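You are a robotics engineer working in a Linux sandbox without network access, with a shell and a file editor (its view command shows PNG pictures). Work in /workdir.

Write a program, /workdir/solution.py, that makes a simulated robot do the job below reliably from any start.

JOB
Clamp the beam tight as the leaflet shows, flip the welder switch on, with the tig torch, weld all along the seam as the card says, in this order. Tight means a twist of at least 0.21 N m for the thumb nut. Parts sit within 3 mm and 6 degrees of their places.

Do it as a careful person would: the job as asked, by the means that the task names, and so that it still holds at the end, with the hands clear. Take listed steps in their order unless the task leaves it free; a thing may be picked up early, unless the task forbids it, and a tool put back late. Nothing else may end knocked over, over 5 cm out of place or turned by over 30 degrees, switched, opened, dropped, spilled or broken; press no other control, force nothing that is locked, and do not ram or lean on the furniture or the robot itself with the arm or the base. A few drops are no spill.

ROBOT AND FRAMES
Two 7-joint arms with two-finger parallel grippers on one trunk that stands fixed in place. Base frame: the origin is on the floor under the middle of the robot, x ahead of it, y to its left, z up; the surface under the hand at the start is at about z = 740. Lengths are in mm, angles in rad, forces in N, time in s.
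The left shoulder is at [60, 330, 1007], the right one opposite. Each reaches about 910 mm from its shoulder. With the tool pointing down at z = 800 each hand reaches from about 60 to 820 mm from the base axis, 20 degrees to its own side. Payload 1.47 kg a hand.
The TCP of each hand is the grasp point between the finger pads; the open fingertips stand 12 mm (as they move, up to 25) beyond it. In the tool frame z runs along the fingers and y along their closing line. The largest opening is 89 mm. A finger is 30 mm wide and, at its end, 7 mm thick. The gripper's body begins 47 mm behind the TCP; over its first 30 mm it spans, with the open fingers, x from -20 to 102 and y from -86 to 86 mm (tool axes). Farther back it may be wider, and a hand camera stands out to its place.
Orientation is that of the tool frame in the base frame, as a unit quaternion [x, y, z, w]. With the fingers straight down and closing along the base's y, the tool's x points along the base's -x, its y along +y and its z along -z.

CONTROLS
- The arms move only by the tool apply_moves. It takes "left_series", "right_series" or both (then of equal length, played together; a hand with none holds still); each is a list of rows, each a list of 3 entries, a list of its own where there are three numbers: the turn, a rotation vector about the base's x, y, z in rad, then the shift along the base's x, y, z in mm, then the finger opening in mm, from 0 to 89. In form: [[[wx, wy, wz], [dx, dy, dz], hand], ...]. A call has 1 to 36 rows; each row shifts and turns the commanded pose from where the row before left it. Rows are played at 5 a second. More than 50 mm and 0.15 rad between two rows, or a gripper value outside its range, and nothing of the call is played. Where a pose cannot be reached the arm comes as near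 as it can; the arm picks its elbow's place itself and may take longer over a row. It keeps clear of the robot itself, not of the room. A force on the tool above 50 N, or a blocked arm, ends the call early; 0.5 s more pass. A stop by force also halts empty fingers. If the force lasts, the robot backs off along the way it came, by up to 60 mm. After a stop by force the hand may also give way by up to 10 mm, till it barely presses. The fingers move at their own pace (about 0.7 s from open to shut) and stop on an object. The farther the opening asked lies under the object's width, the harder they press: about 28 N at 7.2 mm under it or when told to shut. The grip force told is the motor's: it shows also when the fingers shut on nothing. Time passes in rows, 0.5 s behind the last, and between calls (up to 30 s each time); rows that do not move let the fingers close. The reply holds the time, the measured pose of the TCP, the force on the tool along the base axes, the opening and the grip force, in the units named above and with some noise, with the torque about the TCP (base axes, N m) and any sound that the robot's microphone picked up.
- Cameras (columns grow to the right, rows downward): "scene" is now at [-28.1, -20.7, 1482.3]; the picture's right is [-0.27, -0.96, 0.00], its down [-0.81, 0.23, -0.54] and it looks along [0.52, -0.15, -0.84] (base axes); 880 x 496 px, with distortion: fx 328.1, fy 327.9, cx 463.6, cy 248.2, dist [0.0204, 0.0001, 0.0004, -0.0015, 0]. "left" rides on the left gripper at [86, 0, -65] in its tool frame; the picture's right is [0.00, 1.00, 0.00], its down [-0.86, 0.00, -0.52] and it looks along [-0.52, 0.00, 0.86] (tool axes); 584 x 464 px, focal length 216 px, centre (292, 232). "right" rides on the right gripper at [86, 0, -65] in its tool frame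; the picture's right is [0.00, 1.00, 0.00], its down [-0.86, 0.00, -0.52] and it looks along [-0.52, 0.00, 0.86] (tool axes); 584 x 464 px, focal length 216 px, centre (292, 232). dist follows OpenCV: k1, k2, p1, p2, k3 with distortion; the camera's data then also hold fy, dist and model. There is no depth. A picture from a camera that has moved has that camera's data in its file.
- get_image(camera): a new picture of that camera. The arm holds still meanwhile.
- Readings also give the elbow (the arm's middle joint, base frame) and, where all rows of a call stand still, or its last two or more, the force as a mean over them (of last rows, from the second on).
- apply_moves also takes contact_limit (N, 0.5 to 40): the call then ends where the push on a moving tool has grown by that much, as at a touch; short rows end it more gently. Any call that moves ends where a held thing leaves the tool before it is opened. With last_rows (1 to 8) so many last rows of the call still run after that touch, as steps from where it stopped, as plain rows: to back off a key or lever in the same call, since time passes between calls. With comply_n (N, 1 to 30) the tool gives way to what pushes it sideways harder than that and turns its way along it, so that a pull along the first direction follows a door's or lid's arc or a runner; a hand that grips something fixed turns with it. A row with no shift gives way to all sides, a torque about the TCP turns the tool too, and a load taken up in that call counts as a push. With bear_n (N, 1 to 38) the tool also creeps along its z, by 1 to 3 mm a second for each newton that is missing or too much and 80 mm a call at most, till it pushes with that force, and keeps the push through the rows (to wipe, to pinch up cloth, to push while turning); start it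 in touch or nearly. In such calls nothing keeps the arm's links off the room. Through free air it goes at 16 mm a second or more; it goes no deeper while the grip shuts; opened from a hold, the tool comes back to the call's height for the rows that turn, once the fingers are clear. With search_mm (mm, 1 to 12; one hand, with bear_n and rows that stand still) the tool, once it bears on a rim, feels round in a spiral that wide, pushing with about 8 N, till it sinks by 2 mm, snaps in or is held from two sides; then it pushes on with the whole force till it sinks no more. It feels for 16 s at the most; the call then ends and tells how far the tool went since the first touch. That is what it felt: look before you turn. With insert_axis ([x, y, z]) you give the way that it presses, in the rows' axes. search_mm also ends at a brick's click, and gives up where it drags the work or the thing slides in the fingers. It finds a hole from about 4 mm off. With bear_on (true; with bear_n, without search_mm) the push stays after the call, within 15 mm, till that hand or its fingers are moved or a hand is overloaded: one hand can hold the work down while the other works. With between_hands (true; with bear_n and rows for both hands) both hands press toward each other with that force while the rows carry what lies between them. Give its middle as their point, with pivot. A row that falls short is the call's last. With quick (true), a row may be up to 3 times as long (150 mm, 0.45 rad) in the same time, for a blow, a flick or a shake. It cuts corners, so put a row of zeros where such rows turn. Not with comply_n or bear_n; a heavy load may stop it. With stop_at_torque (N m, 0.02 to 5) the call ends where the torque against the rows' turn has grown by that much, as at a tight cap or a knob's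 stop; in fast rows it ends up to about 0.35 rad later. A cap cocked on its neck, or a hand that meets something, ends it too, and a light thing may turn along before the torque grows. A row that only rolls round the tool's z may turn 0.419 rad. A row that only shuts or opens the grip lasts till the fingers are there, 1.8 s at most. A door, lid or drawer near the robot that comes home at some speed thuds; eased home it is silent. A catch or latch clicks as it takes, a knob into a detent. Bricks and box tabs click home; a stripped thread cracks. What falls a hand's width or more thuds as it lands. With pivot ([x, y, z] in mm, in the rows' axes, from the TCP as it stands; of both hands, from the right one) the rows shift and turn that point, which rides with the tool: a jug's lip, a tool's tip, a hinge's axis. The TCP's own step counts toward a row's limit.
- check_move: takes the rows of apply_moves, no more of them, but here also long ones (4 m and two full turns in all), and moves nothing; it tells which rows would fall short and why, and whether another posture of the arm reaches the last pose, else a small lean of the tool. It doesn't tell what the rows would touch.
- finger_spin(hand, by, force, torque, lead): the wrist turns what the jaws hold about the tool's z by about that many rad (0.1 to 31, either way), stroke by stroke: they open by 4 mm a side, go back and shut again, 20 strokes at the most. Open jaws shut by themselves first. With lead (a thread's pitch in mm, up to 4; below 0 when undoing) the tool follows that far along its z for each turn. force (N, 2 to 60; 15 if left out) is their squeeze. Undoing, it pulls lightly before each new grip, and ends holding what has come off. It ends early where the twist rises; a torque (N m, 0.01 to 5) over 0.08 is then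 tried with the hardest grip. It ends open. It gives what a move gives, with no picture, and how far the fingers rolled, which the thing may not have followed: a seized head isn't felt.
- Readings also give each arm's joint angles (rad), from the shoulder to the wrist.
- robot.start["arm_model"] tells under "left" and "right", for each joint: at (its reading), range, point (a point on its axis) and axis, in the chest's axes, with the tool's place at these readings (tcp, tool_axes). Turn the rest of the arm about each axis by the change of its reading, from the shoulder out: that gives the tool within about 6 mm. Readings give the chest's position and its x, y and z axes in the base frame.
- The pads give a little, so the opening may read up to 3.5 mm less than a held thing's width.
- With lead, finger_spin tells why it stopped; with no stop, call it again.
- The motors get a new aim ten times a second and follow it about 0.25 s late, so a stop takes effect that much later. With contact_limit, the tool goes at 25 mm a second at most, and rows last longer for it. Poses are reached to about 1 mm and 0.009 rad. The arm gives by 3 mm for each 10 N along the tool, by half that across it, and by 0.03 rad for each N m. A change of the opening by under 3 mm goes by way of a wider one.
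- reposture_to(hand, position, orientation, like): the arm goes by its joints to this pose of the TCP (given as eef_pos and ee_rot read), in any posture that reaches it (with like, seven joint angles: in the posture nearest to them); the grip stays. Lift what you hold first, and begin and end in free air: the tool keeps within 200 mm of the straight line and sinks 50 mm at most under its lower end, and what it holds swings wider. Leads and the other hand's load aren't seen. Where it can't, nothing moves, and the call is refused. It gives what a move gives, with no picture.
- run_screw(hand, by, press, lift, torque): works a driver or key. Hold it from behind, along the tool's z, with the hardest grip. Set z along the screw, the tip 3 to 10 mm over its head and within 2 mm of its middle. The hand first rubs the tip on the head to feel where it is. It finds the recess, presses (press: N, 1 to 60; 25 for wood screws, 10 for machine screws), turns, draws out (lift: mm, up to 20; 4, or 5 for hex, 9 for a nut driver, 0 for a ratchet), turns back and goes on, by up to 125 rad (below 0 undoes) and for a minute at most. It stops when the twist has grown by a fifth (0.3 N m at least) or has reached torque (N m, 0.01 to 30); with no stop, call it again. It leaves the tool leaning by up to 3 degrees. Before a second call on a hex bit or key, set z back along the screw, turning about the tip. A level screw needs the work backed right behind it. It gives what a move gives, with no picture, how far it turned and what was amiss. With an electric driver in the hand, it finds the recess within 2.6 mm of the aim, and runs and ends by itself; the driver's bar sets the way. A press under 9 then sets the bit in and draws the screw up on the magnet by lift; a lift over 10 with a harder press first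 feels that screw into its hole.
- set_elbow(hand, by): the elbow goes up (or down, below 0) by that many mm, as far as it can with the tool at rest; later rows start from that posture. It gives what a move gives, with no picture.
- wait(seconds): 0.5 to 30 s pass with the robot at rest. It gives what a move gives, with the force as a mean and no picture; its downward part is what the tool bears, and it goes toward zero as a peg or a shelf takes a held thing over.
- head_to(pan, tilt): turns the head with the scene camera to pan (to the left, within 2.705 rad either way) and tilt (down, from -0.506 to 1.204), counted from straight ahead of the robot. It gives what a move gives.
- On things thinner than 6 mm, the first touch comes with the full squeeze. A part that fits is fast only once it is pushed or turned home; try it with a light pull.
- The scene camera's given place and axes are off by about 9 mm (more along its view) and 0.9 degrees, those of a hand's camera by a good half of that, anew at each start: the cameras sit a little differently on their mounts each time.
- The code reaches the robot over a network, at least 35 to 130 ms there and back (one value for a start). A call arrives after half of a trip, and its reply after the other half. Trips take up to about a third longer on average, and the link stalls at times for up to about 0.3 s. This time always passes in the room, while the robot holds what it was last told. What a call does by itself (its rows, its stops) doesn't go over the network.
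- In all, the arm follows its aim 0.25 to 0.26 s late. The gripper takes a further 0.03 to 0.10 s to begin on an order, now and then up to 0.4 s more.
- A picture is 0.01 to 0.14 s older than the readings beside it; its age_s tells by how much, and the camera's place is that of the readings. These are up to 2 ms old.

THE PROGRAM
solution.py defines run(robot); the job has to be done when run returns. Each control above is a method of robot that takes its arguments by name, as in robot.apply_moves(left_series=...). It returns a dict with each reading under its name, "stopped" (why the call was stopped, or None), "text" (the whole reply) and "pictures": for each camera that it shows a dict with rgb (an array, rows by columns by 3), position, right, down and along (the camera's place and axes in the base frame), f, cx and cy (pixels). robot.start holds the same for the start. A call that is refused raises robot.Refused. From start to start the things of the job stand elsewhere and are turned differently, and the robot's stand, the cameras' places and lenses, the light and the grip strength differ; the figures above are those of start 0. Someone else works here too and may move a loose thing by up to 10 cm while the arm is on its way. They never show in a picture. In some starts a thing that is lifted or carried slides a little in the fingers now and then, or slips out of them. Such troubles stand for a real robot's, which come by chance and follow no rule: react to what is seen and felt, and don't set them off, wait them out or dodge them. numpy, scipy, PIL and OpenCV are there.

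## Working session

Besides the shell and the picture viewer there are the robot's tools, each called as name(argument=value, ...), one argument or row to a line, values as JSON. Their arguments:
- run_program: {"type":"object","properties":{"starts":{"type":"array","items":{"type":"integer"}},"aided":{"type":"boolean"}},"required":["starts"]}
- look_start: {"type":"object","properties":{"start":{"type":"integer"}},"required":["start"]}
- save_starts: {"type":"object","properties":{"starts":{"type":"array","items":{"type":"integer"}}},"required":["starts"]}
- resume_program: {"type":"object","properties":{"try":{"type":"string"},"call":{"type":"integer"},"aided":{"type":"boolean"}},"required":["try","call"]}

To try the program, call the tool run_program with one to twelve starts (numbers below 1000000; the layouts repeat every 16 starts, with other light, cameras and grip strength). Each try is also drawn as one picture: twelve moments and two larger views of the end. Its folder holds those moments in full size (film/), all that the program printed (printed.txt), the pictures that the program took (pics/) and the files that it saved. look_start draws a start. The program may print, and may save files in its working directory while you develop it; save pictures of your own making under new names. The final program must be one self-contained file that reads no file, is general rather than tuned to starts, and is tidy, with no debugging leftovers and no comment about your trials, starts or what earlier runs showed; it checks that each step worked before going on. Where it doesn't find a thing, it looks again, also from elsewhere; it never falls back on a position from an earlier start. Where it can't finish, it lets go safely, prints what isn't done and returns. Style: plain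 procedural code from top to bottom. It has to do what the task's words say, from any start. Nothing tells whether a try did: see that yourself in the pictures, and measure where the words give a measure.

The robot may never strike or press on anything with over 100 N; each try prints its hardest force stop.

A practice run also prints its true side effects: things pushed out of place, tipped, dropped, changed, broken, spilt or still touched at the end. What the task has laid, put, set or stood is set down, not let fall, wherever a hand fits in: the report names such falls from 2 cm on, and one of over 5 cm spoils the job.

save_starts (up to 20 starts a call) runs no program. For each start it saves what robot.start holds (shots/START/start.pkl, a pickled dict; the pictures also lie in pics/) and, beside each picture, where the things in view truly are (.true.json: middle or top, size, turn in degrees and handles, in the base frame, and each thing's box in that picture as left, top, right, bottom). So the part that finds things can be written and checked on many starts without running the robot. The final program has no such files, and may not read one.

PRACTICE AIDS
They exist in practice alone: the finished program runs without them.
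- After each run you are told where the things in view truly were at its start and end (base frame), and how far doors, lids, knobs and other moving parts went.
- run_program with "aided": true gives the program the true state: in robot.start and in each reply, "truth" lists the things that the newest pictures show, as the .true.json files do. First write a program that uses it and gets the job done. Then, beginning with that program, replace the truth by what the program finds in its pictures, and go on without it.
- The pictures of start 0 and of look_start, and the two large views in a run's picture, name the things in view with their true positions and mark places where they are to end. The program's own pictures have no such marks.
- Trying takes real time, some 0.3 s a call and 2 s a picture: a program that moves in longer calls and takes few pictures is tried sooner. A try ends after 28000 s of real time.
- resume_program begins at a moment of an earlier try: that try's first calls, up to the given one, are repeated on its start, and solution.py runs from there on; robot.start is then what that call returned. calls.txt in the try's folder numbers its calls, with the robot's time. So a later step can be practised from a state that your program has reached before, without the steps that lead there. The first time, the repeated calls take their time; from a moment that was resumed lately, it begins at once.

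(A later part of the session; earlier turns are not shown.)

View /workdir/v/a.png

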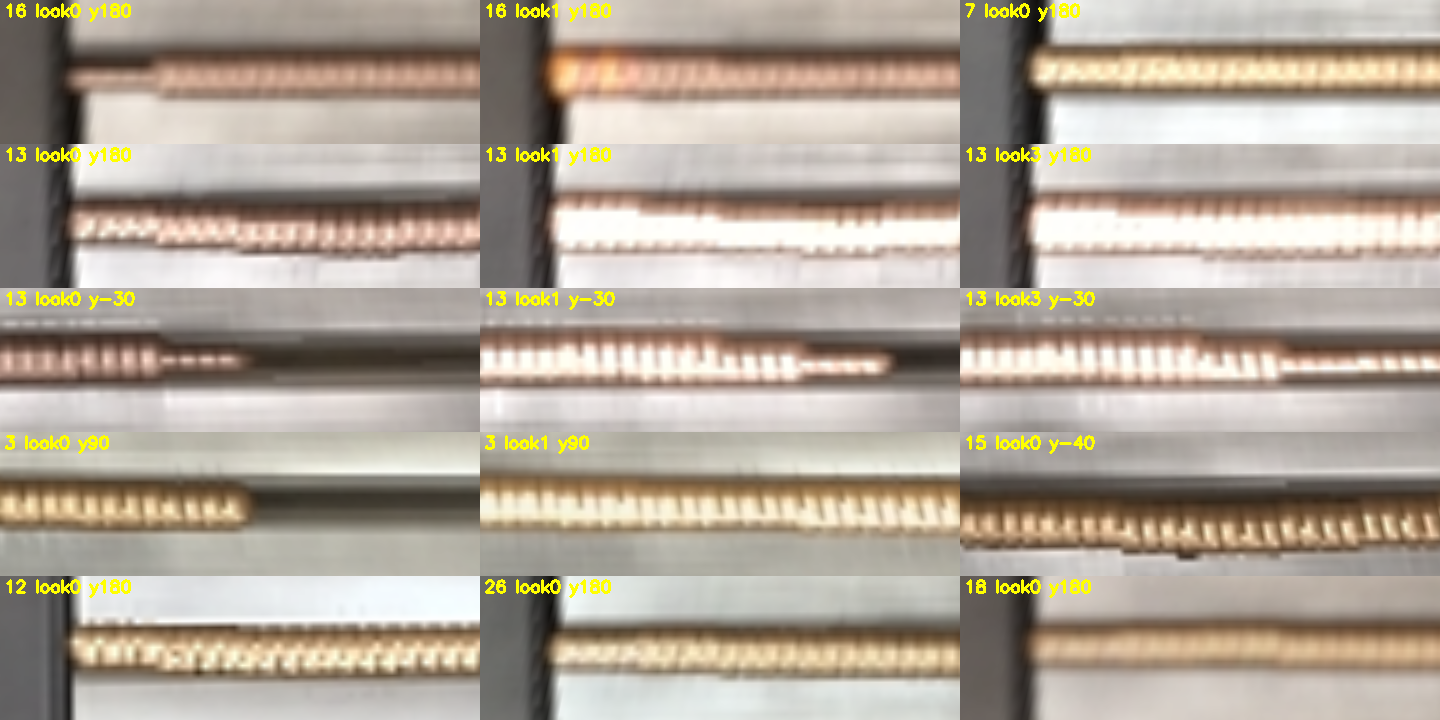

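```bash
cd /workdir && wc -l src/*.py && cat src/01*.py src/02*.py src/03*.py
```

```text
   61 src/01_head.py
   68 src/02_geom.py
   71 src/03_robot.py
  197 src/04_plan.py
  142 src/05_vision.py
  107 src/06_jig.py
  274 src/07_find.py
  266 src/08_handle.py
  224 src/09_finish.py
   37 src/10_run.py
 1447 total
"""Clamp the beam in its jig, switch the welder on and TIG-weld the seam.

Lengths are in mm and angles in rad; a pose is a 4 x 4 matrix. The jig's frame has its
origin on the bench under the jig's middle, y along the beam to the left and z up.
A part's frame has its origin in the part's middle, x along its length and z up.
"""
import itertools
import math
from types import SimpleNamespace

import cv2
import numpy as np
from scipy.ndimage import gaussian_filter1d, map_coordinates, maximum_filter1d, uniform_filter1d
from scipy.optimize import least_squares
from scipy.spatial.transform import Rotation

HANDS = ("left", "right")
OTHER = {"left": "right", "right": "left"}
SIDE = {"left": 1, "right": -1}
UP = np.array([0.0, 0.0, 1.0])
FINGERS_DOWN = np.diag([-1.0, 1.0, -1.0, 1.0])
WIDE_OPEN = 89.0
CAMERA_ON_TOOL = np.array([[0, -0.856, -0.517, 86], [1, 0, 0, 0], [0, -0.517, 0.856, -65], [0, 0, 0, 1]])
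BENCH_HEIGHT = 740.0
MAP_CELL = 3.0

# The jig: heights, and its blue locators as (x, y, half length in x, half length in y).
PLATE_TOP = 12.0
BEAM_TOP = 37.0
STRAP_TOP = 51.0
THREAD_START = 58.0
STUD_TOP = 65.0
STUD_X = 42.0
THREAD_PITCH = 1.25
LOCATORS = ([(x, y, 7.1, 14.1) for x in (-32.57, 32.57) for y in (-120, 120)]
            + [(x, y, 7.1, 9.1) for x in (-32.57, 32.57) for y in (-212.8, 212.8)]
            + [(0, y, 14.1, 7.05) for y in (-232.95, 232.95)])

# The things to be gripped: their size, and how far the fingertips reach down from the top.
SIZE = {"run-off piece": (50, 25, 25), "tube": (400, 25, 25), "strap": (50, 24, 14), "nut": (29, 29, 17),
        "switch": (40, 12, 20), "torch": (110, 20, 20)}
GRIP_DEPTH = {"run-off piece": 10.5, "tube": 11.5, "strap": 11.0, "nut": 14.0, "switch": 16.0, "torch": 19.0}
TUBE_WEIGHT = 4.2

# The torch, from the middle of its handle: the electrode's tip and the way it points.
TORCH_TIP = np.array([107.5, 0.0, -57.3])
TORCH_RAKE = math.radians(15)

# Heights over the bench: the torch's handle in its rest, and the foot of the switch's bar.
TORCH_REST = 76.0
KNOB_FOOT = 48.0

# The job's measures: torques in N m (tight is 0.21), the seam's half length, and the arc's length and speed.
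FULL_TORQUE = 0.42
LEAST_TORQUE = 0.27
SEAM_END = 200.0
ARC_LENGTH = 3.5
WELDING_SPEED = 5.9

# What is known of the robot and the bench; run() fills it in.
S = SimpleNamespace()
# ---------------------------------------------------------------- geometry

def pose(place=(0, 0, 0), turn=(0, 0, 0)):
    result = np.eye(4)
    result[:3, :3] = cv2.Rodrigues(np.array(turn, float))[0]
    result[:3, 3] = place
    return result


def inverse(frame):
    return np.linalg.inv(frame)


def length(vectors):
    return np.linalg.norm(vectors, axis=-1)


def mapped(frame, points):
    return np.asarray(points, float) @ frame[:3, :3].T + frame[:3, 3]


def shifted(frame, by):
    return pose(by) @ frame


def turned(frame, turn, about):
    return pose(about, turn) @ pose(-about) @ frame


def step_between(start, end):
    """The shift and the turn, in the base's axes, that lead from one pose to another."""
    return end[:3, 3] - start[:3, 3], Rotation.from_matrix(end[:3, :3] @ start[:3, :3].T).as_rotvec()


def stepped(frame, shift, turn):
    return shifted(turned(frame, turn, frame[:3, 3]), shift)


def yaw_of(frame):
    return math.atan2(frame[1, 0], frame[0, 0])


def wrapped(angle, period=2 * math.pi):
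    return (angle + period / 2) % period - period / 2


def on_jig(x, y, z, yaw=0.0):
    return S.jig @ pose((x, y, z), yaw * UP)


def in_jig(frame):
    """The place of a pose in the jig's frame."""
    return mapped(inverse(S.jig), frame[:3, 3])


def corners(size):
    return np.array(list(itertools.product((-0.5, 0.5), repeat=3))) * size


def ring(radius, z, count=24):
    angles = np.arange(count) * 2 * math.pi / count
    return np.c_[radius * np.cos(angles), radius * np.sin(angles), np.full(count, z)]


def filled_box(frame, size, spacing=9.0):
    """Points all through a box."""
    axes = [np.linspace(-side / 2, side / 2, math.ceil(side / spacing) + 1) for side in size]
    return mapped(frame, np.stack(np.meshgrid(*axes), -1).reshape(-1, 3))
# ---------------------------------------------------------------- readings and simple moves

def command(name, **arguments):
    S.now = getattr(S.robot, name)(**arguments)
    return S.now


def tool_reading(hand):
    return pose(S.now[hand + "_eef_pos"], Rotation.from_quat(S.now[hand + "_ee_rot"]).as_rotvec())


def tool(hand):
    """The tool's pose, its axes brought into line with those last given for its camera."""
    return stepped(tool_reading(hand), 0 * UP, S.bias[hand])


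def width(hand):
    return S.now[hand + "_grip_width"]


def joints(hand):
    return np.array(S.now[hand + "_joint angles"], float)


def force(hand):
    return np.array(S.now[hand + "_wrist_force"], float)


def finger_length(opening):
    """How far the fingertips stand beyond the TCP: the links swing forward as they close."""
    return 12 + 55 * (math.sqrt(1 - ((opening / 2 - 9) / 55) ** 2) - math.cos(0.70))


def row(shift, turn, opening):
    return [[float(v) for v in turn], [float(v) for v in shift], float(opening)]


def fell_short():
    return "out of reach" in S.now["text"]


def play(hand, poses, step=45.0, turn_step=0.14, **options):
    """Move the tool through the poses. True if it came all the way."""
    rows, ends, at = [], [], S.aim[hand]
    for goal in poses:
        shift, turn = step_between(at, goal)
        count = max(1, math.ceil(length(shift) / step), math.ceil(length(turn) / turn_step))
        rows += [row(shift / count, turn / count, S.opening[hand])] * count
        at = goal
    for first in range(0, len(rows), 36):
        command("apply_moves", **{hand + "_series": rows[first:first + 36]}, **options)
        if S.now["stopped"] or fell_short():
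            S.aim[hand] = tool(hand)
            return False
    shift, turn = step_between(at, tool(hand))
    S.aim[hand] = stepped(at, 0.3 * shift, 0.3 * turn)
    return True


def feel(hand, shift, limit, speed=8.0):
    """Go straight on till the force has grown by the limit. True if something was touched."""
    start, direction = S.aim[hand], shift / length(shift)
    if play(hand, [shifted(start, shift)], step=speed / 5, contact_limit=limit):
        return False
    S.aim[hand] = shifted(start, direction * (direction @ (tool(hand)[:3, 3] - start[:3, 3])))
    return bool(S.now["stopped"])


def grip(hand, opening):
    S.opening[hand] = opening
    command("apply_moves", **{hand + "_series": [row(0 * UP, 0 * UP, opening)]})
```

```bash
cd /workdir && cat src/04*.py src/05*.py
```

```text
# ---------------------------------------------------------------- reach and clearance

def shoulder(hand):
    return np.array(S.arm[hand]["point"][0]) + S.chest


def bearing(hand, places):
    away = np.asarray(places) - shoulder(hand)
    return np.arctan2(away[..., 1], away[..., 0])


def arm_chain(hand, angles):
    """For rows of joint angles: the tool's poses, and a point and the axis of each joint."""
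    arm = S.arm[hand]
    link = np.tile(pose(S.chest), (len(angles), 1, 1))
    points, axes = [], []
    for joint in range(7):
        point, axis = np.array(arm["point"][joint]), np.array(arm["axis"][joint])
        points.append(link[:, :3, :3] @ point + link[:, :3, 3])
        axes.append(link[:, :3, :3] @ axis)
        swing = np.tile(np.eye(4), (len(angles), 1, 1))
        swing[:, :3, :3] = Rotation.from_rotvec(np.outer(angles[:, joint] - arm["at"][joint], axis)).as_matrix()
        swing[:, :3, 3] = point - swing[:, :3, :3] @ point
        link = link @ swing
    at_rest = pose(arm["tcp"])
    at_rest[:3, :3] = np.array(arm["tool_axes"]).T
    return link @ at_rest, np.stack(points, 1), np.stack(axes, 1)


def postures(hand, goals):
    """Elbow-up joint angles for each pose, and a cost that is infinite where they don't reach it."""
    goals = np.array(goals).reshape(-1, 4, 4)
    angles = np.tile([0, 0.3, 0, 1.9, 0, 1.0, 0], (len(goals), 1))
    angles[:, 0] = S.arm[hand]["axis"][0][2] * bearing(hand, goals[:, :3, 3] - 247 * goals[:, :3, 2])
    free = [0, 1, 3, 4, 5]
    for _ in range(22):
        reached, points, axes = arm_chain(hand, angles)
        error = np.c_[(goals - reached)[:, :3, 3] / 300, (goals - reached)[:, :3, 2]]
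        slopes = np.concatenate([np.cross(axes, reached[:, None, :3, 3] - points) / 300,
                                 np.cross(axes, reached[:, None, :3, 2])], 2)[:, free]
        change = np.linalg.solve(slopes @ slopes.transpose(0, 2, 1) + 1e-3 * np.eye(5), slopes @ error[..., None])
        angles[:, free] += change[..., 0] / np.maximum(1, np.abs(change).max(1) / 0.35)
    twist = (np.cross(reached[:, :3, 0], goals[:, :3, 0]) * axes[:, 6]).sum(1)
    angles[:, 6] = np.arctan2(twist, (reached[:, :3, 0] * goals[:, :3, 0]).sum(1))
    stretch = length(points[:, 5] - points[:, 0])
    limits = np.array(S.arm[hand]["range"])
    good = ((length(error) < 3e-3) & (stretch < 641) & (stretch > 175) & (angles[:, 5] > 0.2)
            & (np.abs(angles[:, 6]) < 2.8) & (angles > limits[:, 0] + 0.06).all(1) & (angles < limits[:, 1] - 0.06).all(1))
    excess = np.c_[(stretch - 600) / 25, (245 - stretch) / 50, (np.abs(angles[:, 6]) - 2.2) / 0.5,
                   (np.abs(angles[:, 4]) - 0.7) / 0.6, (0.45 - angles[:, 5]) / 0.15]
    return angles, np.where(good, (np.maximum(excess, 0) ** 2).sum(1) + 0.02 * np.abs(angles[:, 6]), np.inf)


def hand_boxes(opening):
    """One half (y >= 0) of the gripper as boxes in the tool frame: low corners, high corners."""
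    pad, tip = opening / 2, finger_length(opening)
    boxes = np.array([[-15, pad, tip - 21, 15, pad + 7, tip],
                      [-15, pad, tip - 38, 15, pad + 14, tip - 21],
                      [-18, pad, -47, 18, pad + 30, tip - 38],
                      [-20, 0, -77, 40, pad + 42, -47],
                      [40, 0, -77, 102, 30, -47],
                      [-42, 0, -250, 102, 66, -77]])
    return boxes[:, :3], boxes[:, 3:]


def body(kind):
    """The boxes that a thing fills, each as its middle and its size."""
    if kind == "torch":
        return np.array([[(0, 0, 0), (170, 20, 20)], [(94, 0, -12), (32, 16, 91)]], float)
    return np.array([[(0, 0, 0), SIZE[kind]]], float)


def points_of(part):
    return np.concatenate([filled_box(part.pose @ pose(middle), size) for middle, size in body(part.kind)])


def obstacles(ignored=None):
    """Points of everything on the bench but the given part."""
    return np.concatenate(list(S.fixtures.values()) + [points_of(part) for part in S.parts if part is not ignored])


def gap_to_box(points, low, high):
    outside = np.maximum(low - points, points - high)
    return (length(np.maximum(outside, 0)) + np.minimum(outside.max(1), 0)).min(initial=99.0)


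def clearance(goal, opening, points):
    """The least distance between the gripper at that pose and the points."""
    local = (points - goal[:3, 3]) @ goal[:3, :3]
    local[:, 1] = np.abs(local[:, 1])
    local = local[(local[:, 1] < 140) & (local[:, 2] < 80) & (np.abs(local[:, 0] - 30) < 125)]
    return min(gap_to_box(local, low, high) for low, high in zip(*hand_boxes(opening)))


def room_round(kind, frame, points):
    """The least distance between a thing at that pose and the points."""
    local = mapped(inverse(frame), points)
    return min(gap_to_box(local, middle - size / 2, middle + size / 2) for middle, size in body(kind))


def pose_costs(hand, goals, opening, points, room):
    """How awkward each pose is: for the arm, and for want of that much room round the gripper."""
    costs = postures(hand, goals)[1]
    for index in np.flatnonzero(np.isfinite(costs)):
        gap = clearance(goals[index], opening, points)
        costs[index] += 3 * max(0, 1 - gap / room) ** 2 + 4 * (gap < 0) if gap > -3 else np.inf
    return costs


def lean_and_heading(frame):
    """A tool pose as its lean from straight down (a rotation vector) and its turn about the vertical."""
    axis = np.cross(-UP, frame[:3, 2])
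    lean = axis * math.atan2(length(axis), -frame[2, 2]) / max(length(axis), 1e-9)
    return lean, yaw_of(pose(turn=-lean) @ frame @ FINGERS_DOWN)


def winding(hand, frames, rolls):
    """The hand's heading at these poses and wrist angles, counted on over full turns (up to a constant)."""
    return bearing(hand, frames[..., :3, 3]) - np.dot(S.arm[hand]["axis"][6], S.arm[hand]["tool_axes"][2]) * rolls


def way_between(hand, start, end):
    """Poses from start to end that turn the hand the way round that its wrist allows."""
    (lean_a, heading_a), (lean_b, heading_b) = lean_and_heading(start), lean_and_heading(end)
    rolls = postures(hand, [start, end])[0][:, 6]
    rolls[0] = joints(hand)[6] + wrapped(rolls[0] - joints(hand)[6])
    rough = np.diff(winding(hand, np.array([start, end]), rolls))[0]
    spin = rough + wrapped(heading_b - heading_a - rough)
    shift = end[:3, 3] - start[:3, 3]
    count = max(1, math.ceil(length(shift) / 30), math.ceil((abs(spin) + length(lean_b - lean_a)) / 0.135))
    return [pose(start[:3, 3] + share * shift, lean_a + share * (lean_b - lean_a))
            @ pose(turn=(heading_a + share * spin) * UP) @ FINGERS_DOWN for share in np.arange(1, count + 1) / count]


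def raised(hand, frame, height):
    """The pose lifted to at least that height over the bench, and drawn in as far as the arm needs."""
    lifted = shifted(frame, max(0, S.jig[2, 3] + height - frame[2, 3]) * UP)
    angle = bearing(hand, frame[:3, 3])
    pulls = np.arange(0, 120, 8)
    options = [shifted(lifted, -pull * np.array([math.cos(angle), math.sin(angle), 0])) for pull in pulls]
    return options[np.argmin(postures(hand, options)[1] + pulls / 10)]


# ---------------------------------------------------------------- longer moves

def swing_to(hand, goal):
    """Go by the joints to a pose in free air, ending with the elbow up. True if the robot did."""
    try:
        command("reposture_to", hand=hand, position=goal[:3, 3].tolist(), like=postures(hand, goal)[0][0].tolist(),
                orientation=Rotation.from_matrix(goal[:3, :3]).as_quat().tolist())
    except S.robot.Refused:
        return False
    S.aim[hand] = tool(hand)
    return not S.now["stopped"]


def travel(hand, goal, opening):
    """Take the empty hand to a pose over the bench, where it has that opening. True if it got there."""
    park(OTHER[hand])
    was_parked, S.parked[hand] = S.parked[hand], False
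    direct, points = way_between(hand, S.aim[hand], goal), obstacles()
    if (not was_parked and len(direct) <= 12 and abs(joints(hand)[2]) < 0.6 and np.isfinite(postures(hand, direct)[1]).all()
            and min(clearance(frame, gap, points) for frame in direct for gap in (width(hand), opening)) > 15):
        S.opening[hand] = opening
        if play(hand, direct):
            return True
    height = 340 if was_parked else 190
    play(hand, [raised(hand, S.aim[hand], height)])
    above = raised(hand, goal, height)
    S.opening[hand] = opening
    return (swing_to(hand, above) or play(hand, way_between(hand, S.aim[hand], above))) and play(hand, [goal])


def park(hand):
    """Take the empty hand up and out to its own side."""
    if S.parked[hand]:
        return
    play(hand, [raised(hand, S.aim[hand], 340)])
    angle = 1.2 * SIDE[hand]
    place = shoulder(hand) + [400 * math.cos(angle), 400 * math.sin(angle), 100]
    aside = pose(place, (angle + math.pi) * UP) @ FINGERS_DOWN
    if not (swing_to(hand, aside) or play(hand, way_between(hand, S.aim[hand], aside))):
        raise RuntimeError(f"the {hand} arm can't be taken aside")
    S.parked[hand] = True


def viewpoint(hand, target, distance, heading):
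    """A pose the arm can take from which its camera has the target well in view, or None."""
    upright = pose(turn=heading * UP) @ FINGERS_DOWN
    eye = target - distance * np.array([0.26 * math.cos(heading), 0.26 * math.sin(heading), -0.966])
    upright[:3, 3] = eye - upright[:3, :3] @ CAMERA_ON_TOOL[:3, 3]
    angle = bearing(hand, target)
    inward = np.array([math.sin(angle), -math.cos(angle), 0])
    changes = np.array(list(itertools.product(np.arange(-0.3, 0.8, 0.1), (0, -0.4, 0.4, -0.8, 0.8))))
    options = [turned(turned(upright, spin * UP, target), lean * inward, target) for lean, spin in changes]
    costs = pose_costs(hand, options, WIDE_OPEN, obstacles(), 45) + np.abs(changes) @ [2, 1]
    return options[costs.argmin()] if costs.min() < 6 else None
# ---------------------------------------------------------------- pictures

def make_view(camera, picture):
    """A picture as a pinhole view, with a mask of the pixels that the gripper leaves free."""
    rgb = np.asarray(picture["rgb"])
    focal, centre = float(picture["f"]), np.array([picture["cx"], picture["cy"]], float) - 0.5
    if "dist" in picture:
        ideal = np.array([[focal, 0, centre[0]], [0, focal, centre[1]], [0, 0, 1]])
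        real = ideal + np.diag([0, picture["fy"] - focal, 0])
        rgb = cv2.undistort(rgb, real, np.array(picture["dist"], float), None, ideal)
    given = np.eye(4)
    given[:3] = np.array([picture[key] for key in ("right", "down", "along", "position")], float).T
    if camera in HANDS:
        given[:3, 3] += tool_reading(camera)[:3, 3] - (given @ inverse(CAMERA_ON_TOOL))[:3, 3]
    view = SimpleNamespace(camera=camera, rgb=rgb.astype(np.float32), focal=focal, centre=centre, given=given,
                           free=np.ones(rgb.shape[:2], np.uint8))
    if camera in HANDS:
        view.tool, view.opening = given @ inverse(CAMERA_ON_TOOL), width(camera)
        mask_gripper(view)
    return view


def mask_gripper(view):
    view.free[:430], view.free[430:] = 1, 0
    for (low, high), side in itertools.product(list(zip(*hand_boxes(view.opening)))[:3], (-1, 1)):
        box = (corners(high - low) + (low + high) / 2) * [1, side, 1]
        box[box[:, 2] < -46, 2] = -75
        blank_out(view, mapped(view.tool, box))


def blank_out(view, points):
    cv2.fillConvexPoly(view.free, cv2.convexHull(project(view, points).astype(np.int32)), 0)


def eye_of(view):
    return view.given @ S.mount[view.camera]


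def project(view, points):
    eye = eye_of(view)
    local = (np.asarray(points, float) - eye[:3, 3]) @ eye[:3, :3]
    return local[..., :2] / np.maximum(local[..., 2:], 1) * view.focal + view.centre


def on_level(view, pixels, height):
    """Where the rays through the pixels meet the level that high over the bench."""
    eye = eye_of(view)
    rays = np.c_[(np.reshape(pixels, (-1, 2)) - view.centre) / view.focal, np.ones(len(pixels))] @ eye[:3, :3].T
    return eye[:3, 3] + rays * (S.jig[2, 3] + height - eye[2, 3]) / np.minimum(rays[:, 2:], -1e-3)


def sampled(image, pixels):
    """The image's values at the pixels, and zero outside it."""
    where = [pixels[..., 1], pixels[..., 0]]
    if image.ndim == 2:
        return map_coordinates(image, where, order=1)
    return np.stack([map_coordinates(image[..., channel], where, order=1) for channel in range(3)], -1)


def look(hand):
    """Let the hand settle and take a picture with its camera."""
    command("wait", seconds=0.5)
    view = make_view(hand, S.robot.get_image(camera=hand)["pictures"][hand])
    S.aim[hand] = stepped(S.aim[hand], *step_between(tool(hand), view.tool))
    S.bias[hand] = step_between(tool_reading(hand), view.tool)[1]
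    return view


def look_at(hand, target, distance, heading):
    """A list with one view of the target from the empty hand; empty where the arm can't get one."""
    goal = viewpoint(hand, target, distance, heading)
    return [look(hand)] if goal is not None and travel(hand, goal, WIDE_OPEN) else []


def tint(rgb, colour):
    """Above zero where the pixels have that colour."""
    red, green, blue = np.moveaxis(rgb, -1, 0)
    total = red + green + blue + 20
    if colour == "blue":
        return (blue - red) / total - 0.13
    if colour == "green":
        return (green - np.maximum(red, blue)) / total - 0.07
    if colour == "red":
        return (red - 2 * green + blue).clip(None, red - green) / total - 0.13
    if colour == "pink":
        return (red - 2 * green + blue).clip(None, red - green) / total - 0.06
    return (np.minimum(red, green) - blue) / total - 0.2


def mask_of(view, colour):
    return (tint(view.rgb, colour) > 0) & view.free


def blobs(mask, least):
    """The middles of the mask's patches with at least that many pixels."""
    _, _, stats, middles = cv2.connectedComponentsWithStats(mask.astype(np.uint8))
    return middles[1:][stats[1:, cv2.CC_STAT_AREA] >= least]


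def outline(view, shape, frame):
    """Points along the outline that a convex shape has in the view, with its outward normals there."""
    pixels = project(view, mapped(frame, shape))
    hull = cv2.convexHull(pixels.astype(np.float32), returnPoints=False)[:, 0]
    following = np.roll(hull, -1)
    sides = pixels[following] - pixels[hull]
    ends = np.cumsum(length(sides))
    along = np.arange(0.7, ends[-1], max(2.0, ends[-1] / 200))
    side = np.searchsorted(ends, along)
    share = ((ends[side] - along) / length(sides)[side])[:, None]
    normals = sides[side][:, ::-1] * [1, -1] / length(sides)[side, None]
    return shape[hull[side]] * share + shape[following[side]] * (1 - share), normals


def edges_near(view, points, normals, frame, colour, span):
    """Where the colour ends, within a span of pixels across each outline point.

    Returns the points that have such an edge, their normals, the edges' pixels, and how many were in view.
    """
    across = np.arange(-span - 1.5, span + 1.51, 0.25)
    middles = project(view, mapped(frame, points))
    pixels = middles[:, None] + across[:, None] * normals[:, None]
    seen = sampled(view.free, pixels).all(1)
    profile = sampled(view.rgb, pixels)
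    slope = gaussian_filter1d(profile, 2, axis=1, order=1, mode="nearest")
    if colour in ("dark", "bright"):
        rise = 150 * slope.mean(-1) / (profile.mean(-1) + 40)
        strength, ending = (rise if colour == "dark" else -rise).clip(0), True
    else:
        inside = tint(profile, colour) > 0
        strength = length(slope * [0.55, 0.77, 0.33])
        ending = maximum_filter1d(np.roll(inside, 1, 1) & ~inside & (across > across[0]), 11, axis=1)
    usable = strength * ending * (np.abs(across) <= span)
    weights = strength ** 3 * (np.abs(across - across[usable.argmax(1), None]) <= 1.5) + 1e-12
    offsets = weights @ across / weights.sum(1)
    found = seen & (usable.max(1) > 1.3)
    return points[found], normals[found], (middles + offsets[:, None] * normals)[found], seen.sum()


def edge_errors(view, edges, frame):
    """How far, in pixels, the edges lie outside the outline."""
    points, normals, pixels, _ = edges
    return ((pixels - project(view, mapped(frame, points))) * normals).sum(1)
```

```bash
cd /workdir && cat src/07*.py
```

```text
# ---------------------------------------------------------------- finding the parts

def features_of(kind):
    """The convex shapes by whose outlines a thing is known, each with its colour; the main one first."""
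    if kind == "tube":
        return [(corners((400, 21, 0)) + 12.5 * UP, "bright")]
    if kind == "nut":
        return [(np.concatenate([ring(14.4, -4.3), ring(14.4, 8.5)]), "red"), (ring(4.2, 8.5), "dark")]
    if kind == "strap":
        return [(corners(SIZE[kind]), "green"), (ring(4.75, 7), "dark")]
    if kind == "knob":
        return [(np.concatenate([ring(20, 0), ring(20, -8)]), "red")]
    if kind == "torch":
        cup = np.concatenate([ring(5.2, 7.6), ring(7.5, 23.7), ring(7.5, 70)])
        return [(np.concatenate([corners((110, 20, 15)), corners((110, 15, 20))]), "dark"),
                (mapped(pose(TORCH_TIP, (0, -TORCH_RAKE, 0)), cup), "pink")]
    return [(np.concatenate([corners(size) for size in ((50, 25, 20), (50, 23.5, 23.5), (50, 20, 25))]), "dark")]


def fit_outlines(views, features, guess, spreads, spans):
    """Fit the features to the edges of their colours.

    The spreads tell how far the pose may be from the guess: three shifts and three turns, in its own axes.
    Returns the pose, and the share of the main outline in view that has an edge on it.
    """
    scales = np.append(spreads, [0.5] * len(features))

    def placed(values):
        return guess @ pose(*(values * scales)[:6].reshape(2, 3))

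    def errors(values, found):
        frame, widening = placed(values), (values * scales)[6:]
        return np.concatenate([edge_errors(view, edges, frame) - widening[k] for k, view, edges in found] + [0.3 * values])

    values = np.zeros(len(scales))
    for span in spans:
        frame = placed(values)
        found = [(k, view, edges_near(view, *outline(view, shape, frame), frame, colour, span))
                 for k, (shape, colour) in enumerate(features) for view in views]
        for _ in range(4):
            misses = errors(values, found)
            slopes = np.array([errors(values + nudge, found) - misses for nudge in 1e-3 * np.eye(len(values))]) / 1e-3
            weights = 1 / (1 + (4 * misses / span) ** 2)
            weights[-len(values):] = 10
            values -= np.linalg.solve(slopes * weights @ slopes.T, slopes * weights @ misses)
    main = found[:len(views)]
    hits = (np.abs(errors(values, main)[:-len(values)]) < 1).sum()
    return placed(values), hits / max(sum(edges[3] for _, _, edges in main), 20)


def nearest_views(views, place):
    showing = [view for view in views if sampled(view.free, project(view, [place]))[0]]
    return sorted(showing, key=lambda view: length(view.given[:3, 3] - place))[:4]


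def fit_part(views, kind, guess):
    """The pose near the guess, at its height, that fits the nearest views best, and how well it does (0 to 1)."""
    views = nearest_views(views, guess[:3, 3])
    if not views:
        return guess, 0.0
    round_part = kind in ("nut", "knob")
    return fit_outlines(views, features_of(kind), guess, (10, 10, 0, 0, 0, 0 if round_part else 0.6), (6, 4, 2))


def on_bench(places):
    """Whether the places lie on the stretch of bench round the jig, in front of the leaflet and the card."""
    local = mapped(inverse(S.jig), places)
    return (local[..., 0] > -275) & (local[..., 0] < 235) & (np.abs(local[..., 1]) < 590)


def ground_height(x, y):
    """How high over the bench a loose part would rest at these places of the jig's frame."""
    has_beam = sum(part.kind == "tube" and part.done for part in S.parts) == 2
    return np.maximum(PLATE_TOP * ((abs(x) < 72) & (abs(y) < 245)), has_beam * BEAM_TOP * ((abs(x) < 26) & (abs(y) < 226)))


def map_from_above(views, colour, height):
    """The views laid together as a map, that high over the ground: its cells' places, and how much they have the colour."""
    x, y = np.meshgrid(*[np.arange(-200, 201) * MAP_CELL] * 2)
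    places = mapped(S.jig, np.stack([x, y, ground_height(x, y) + height], -1))
    total, weight = np.zeros(x.shape), np.full(x.shape, 1e-3)
    for view in views:
        pixels = project(view, places)
        seen = sampled(view.free, pixels).astype(float)
        if colour in ("bright", "dark"):
            shade = np.log(sampled(cv2.blur(view.rgb[..., 2], (2, 2)), pixels + 0.5) + 30)
            if colour == "dark":
                shade = -np.log(sampled(view.rgb.max(2), pixels) + 30)
            shade -= cv2.blur(shade * seen, (31, 31)) / (cv2.blur(seen, (31, 31)) + 1e-6)
        else:
            shade = sampled(1.0 * mask_of(view, colour), pixels)
        trust = seen * on_bench(places) * (300 / length(places - view.given[:3, 3])).clip(0, 1.3) ** 4
        total, weight = total + trust * shade, weight + trust
    return places, (total / weight).astype(np.float32)


def tube_guesses(views):
    """Poses of the long bright bands on the map."""
    _, shades = map_from_above(views, "bright", 25)
    middle, bands = len(shades) // 2, []
    for degrees in range(-90, 90, 2):
        swing = cv2.getRotationMatrix2D((middle, middle), degrees, 1)
        shade = cv2.warpAffine(shades, swing, shades.shape)
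        top, flank = cv2.blur(shade, (5, 5)), cv2.blur(shade, (5, 1))
        ridge = (top - np.maximum(np.roll(flank, 5, 0), np.roll(flank, -5, 0))).clip(-0.1, 0.15)
        band = uniform_filter1d(ridge, round(SIZE["tube"][0] / MAP_CELL), axis=1)
        for line, column in np.argwhere((band == cv2.dilate(band, np.ones((15, 151)))) & (band > 0.06)):
            x, y = (cv2.invertAffineTransform(swing) @ [column, line, 1] - middle) * MAP_CELL
            guess = on_jig(x, y, ground_height(x, y) + 12.5, math.radians(degrees))
            if on_bench(mapped(guess, corners((340, 0, 0)))).all():
                bands.append((band[line, column], guess))
    return distinct(bands, "tube")[:4]


def snap_to_edges(views, place):
    """How much of a run-off piece's outline can be laid on a dark patch's rim near that place, and at which pose.

    The worst of its two ends and its sides counts.
    """
    shape, best = features_of("run-off piece")[0][0], (0, None)
    shifts, views = filled_box(np.eye(4), (54, 54, 0), 2.5), nearest_views(views, place)
    for yaw in np.radians(range(0, 180, 10)) if views else ():
        frame, rim, in_view = pose(place, yaw * UP), 0, 0
        for view in views:
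            points, normals = outline(view, shape, frame)
            some = np.linspace(0, len(points) - 1, 24).astype(int)
            pixels = project(view, mapped(frame, points[some]) + shifts[:, None])
            across = normals[some] * (1 + 400 / length(view.given[:3, 3] - place))
            inner, outer = (sampled(view.rgb[..., 1], pixels + side * across) for side in (-1, 1))
            seen, stretches = 1.0 * sampled(view.free, pixels), np.trunc(points[some, :1] / 24.9) == [-1, 0, 1]
            rim += (seen * (10 * (outer - inner) / (inner + 30)).clip(0, 1)) @ stretches
            in_view += seen @ stretches
        support = (rim / np.maximum(in_view, 5)).min(1)
        if support.max() > best[0]:
            best = support.max(), shifted(frame, shifts[support > support.max() - 0.02].mean(0))
    return best


def small_part_guesses(views, kind):
    """Poses of the spots on the map that stand out most by the part's colour."""
    places, shades = map_from_above(views, features_of(kind)[0][1], SIZE[kind][2] / 2)
    spots = cv2.GaussianBlur(shades, (0, 0), 3.5) - cv2.GaussianBlur(shades, (0, 0), 9)
    peaks = (spots == cv2.dilate(spots, np.ones((11, 11)))) & (spots > 0.04)
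    best = places[peaks][np.argsort(-spots[peaks])[:24]]
    if kind == "run-off piece":
        heels = mapped(S.jig, [(-62, 0, 25), (62, 0, 25)])
        snaps = [snap_to_edges(views, place) for place in best]
        return [frame for support, frame in snaps if support > 0.65 and length(heels - frame[:3, 3]).min() > 25]
    return [pose(place, yaw * UP) for place in best for yaw in np.radians(range(0, 180, 180 if kind == "nut" else 45))]


def overlap(one, other, kind):
    """Whether two poses are too near each other to be those of two parts."""
    offset = mapped(inverse(one), other[:3, 3])
    return abs(offset[1]) < 20 and abs(offset[0]) < max(20, SIZE[kind][0] / 2)


def distinct(scored, kind):
    """The poses of (score, pose) pairs, best first, without those that overlap a better one."""
    kept = []
    for _, frame in sorted(scored, key=lambda pair: -pair[0]):
        if not any(overlap(other, frame, kind) for other in kept):
            kept.append(frame)
    return kept


def sightings(views, kind):
    """The poses of the parts of that kind that the views show on the jig's side of the torch, best first."""
    guesses = tube_guesses(views) if kind == "tube" else small_part_guesses(views, kind)
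    fits = [fit_part(views, kind, guess) for guess in guesses if in_jig(guess)[1] > in_jig(S.torch.pose)[1] + 20]
    return distinct([(score, frame) for frame, score in fits if score > 0.55], kind)


def nearer_hand(place):
    return min(HANDS, key=lambda hand: length(place - shoulder(hand)) + 200 * S.parked[hand])


def more_views(near=None):
    """Views taken one after another: of the place where a thing was last, then of the whole bench."""
    stations = [] if near is None else [(near, 310, math.pi), (near, 260, math.pi / 2)]
    for heading in (math.pi, math.pi / 2):
        stations += [(on_jig(x, y, 15)[:3, 3], 320, heading)
                     for x, y in ((50, 390), (-150, 0), (-130, 390), (130, 40), (-60, -260))]
    for target, distance, heading in stations:
        yield from look_at(nearer_hand(target), target, distance, yaw_of(S.jig) + heading)


def search(what, finder, views, near=None):
    """What the finder makes of the views; while that is nothing, views from elsewhere are added to them."""
    found, further = finder(views) if views else None, more_views(near)
    while found is None:
        views.append(next(further, None))
        if views[-1] is None:
            raise RuntimeError(f"{what} can't be found")
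        found = finder(views)
    return found


def find_pair(views, kind):
    found = sightings(views, kind)
    return found[:2] if len(found) >= 2 else None


def find_again(part):
    """Look for a part that isn't where it was thought to be, with its twin blanked out of the views."""
    twin = next(other for other in S.parts if other.kind == part.kind and other is not part)
    last = part.pose[:3, 3] * [1, 1, 0] + (S.jig[2, 3] + 15) * UP

    def finder(views):
        blank_out(views[-1], mapped(twin.pose, corners(SIZE[part.kind])))
        found = sightings(views, part.kind) if len(views) > 1 else []
        found = [frame for frame in found if not overlap(twin.pose, frame, part.kind)
                 and length(frame[:3, 3] - last) < 130 * len(views)]
        return min(found, key=lambda frame: length(frame[:3, 3] - last), default=None)

    part.pose = search(f"a {part.kind}", finder, [], last)


def find_switch(views):
    """The pose of the red disc under the switch's bar, known by the yellow box all round it."""
    guesses = []
    for view in views:
        for place in on_level(view, blobs(mask_of(view, "red"), 80), KNOB_FOOT + 5):
            box = sampled(view.rgb, project(view, ring(33, -9) + place))
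            if on_bench(place) and (tint(box, "yellow") > 0).mean() > 0.5:
                guesses.append((-length(view.given[:3, 3] - place), pose(place - 5 * UP)))
    fits = [fit_part(views, "knob", guess) for guess in distinct(guesses, "nut")]
    return next((frame for frame, score in fits if score > 0.35), None)


def find_torch(views):
    """The pose of the torch, known by its pink cup and the dark handle that leads from it over the yellow rest."""
    cup = mapped(pose(TORCH_TIP, (0, -TORCH_RAKE, 0)), 17 * UP)
    handle, guesses = np.outer(np.arange(-48, 49, 4), [1, 0, 0]), []
    for view in views:
        places = on_level(view, blobs(mask_of(view, "pink"), 25), TORCH_REST + cup[2])
        dark = cv2.blur((view.rgb.max(2) < 0.8 * np.median(view.rgb[:280].max(2))) * 1.0 * view.free, (15, 15))
        yellow = cv2.blur(1.0 * mask_of(view, "yellow"), (15, 15))
        for place in places[on_bench(places)]:
            options = [pose(place, yaw * UP) @ pose(-cup) for yaw in np.radians(np.arange(360))]
            lines = np.array([mapped(option, handle) for option in options])
            scores = sampled(dark, project(view, lines)).mean(1) * sampled(yellow, project(view, lines - 73 * UP)).mean(1)
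            if scores.max() > 0.15:
                guesses.append(options[scores.argmax()])
    fits = [fit_part(views, "torch", guess) for guess in guesses]
    frame, score = max(fits, key=lambda fit: fit[1], default=(None, 0))
    return frame if score > 0.55 else None


def set_switch(knob):
    S.switch = SimpleNamespace(kind="switch", pose=shifted(knob, SIZE["switch"][2] / 2 * UP), done=False)
    S.parts.append(S.switch)
    S.fixtures["switch box"] = filled_box(shifted(knob, -26 * UP), (96, 84, 44))


def set_torch(frame):
    S.torch = SimpleNamespace(kind="torch", pose=frame, done=False)
    S.parts.append(S.torch)
    S.fixtures["torch rest"] = np.concatenate([filled_box(frame @ pose((x, 0, -37)), (6, 30, 78)) for x in (-48, 48)])


def survey():
    """Find the jig, the welder's switch, the torch and the eight loose parts."""
    find_jig()
    views = []
    calibrate("right", views)
    views += look_at("right", on_jig(-120, -400, 60)[:3, 3], 240, yaw_of(S.jig) + math.pi)
    set_switch(search("the welder's switch", find_switch, views))
    set_torch(search("the torch", find_torch, views))
    calibrate("left", views)
    views += look_at("left", on_jig(50, 390, 15)[:3, 3], 320, yaw_of(S.jig) + math.pi)
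    for kind in ("nut", "strap", "run-off piece", "tube"):
        pair = search(f"the second {kind}", lambda views, kind=kind: find_pair(views, kind), views)
        S.parts += [SimpleNamespace(kind=kind, pose=frame, done=False) for frame in pair]
```

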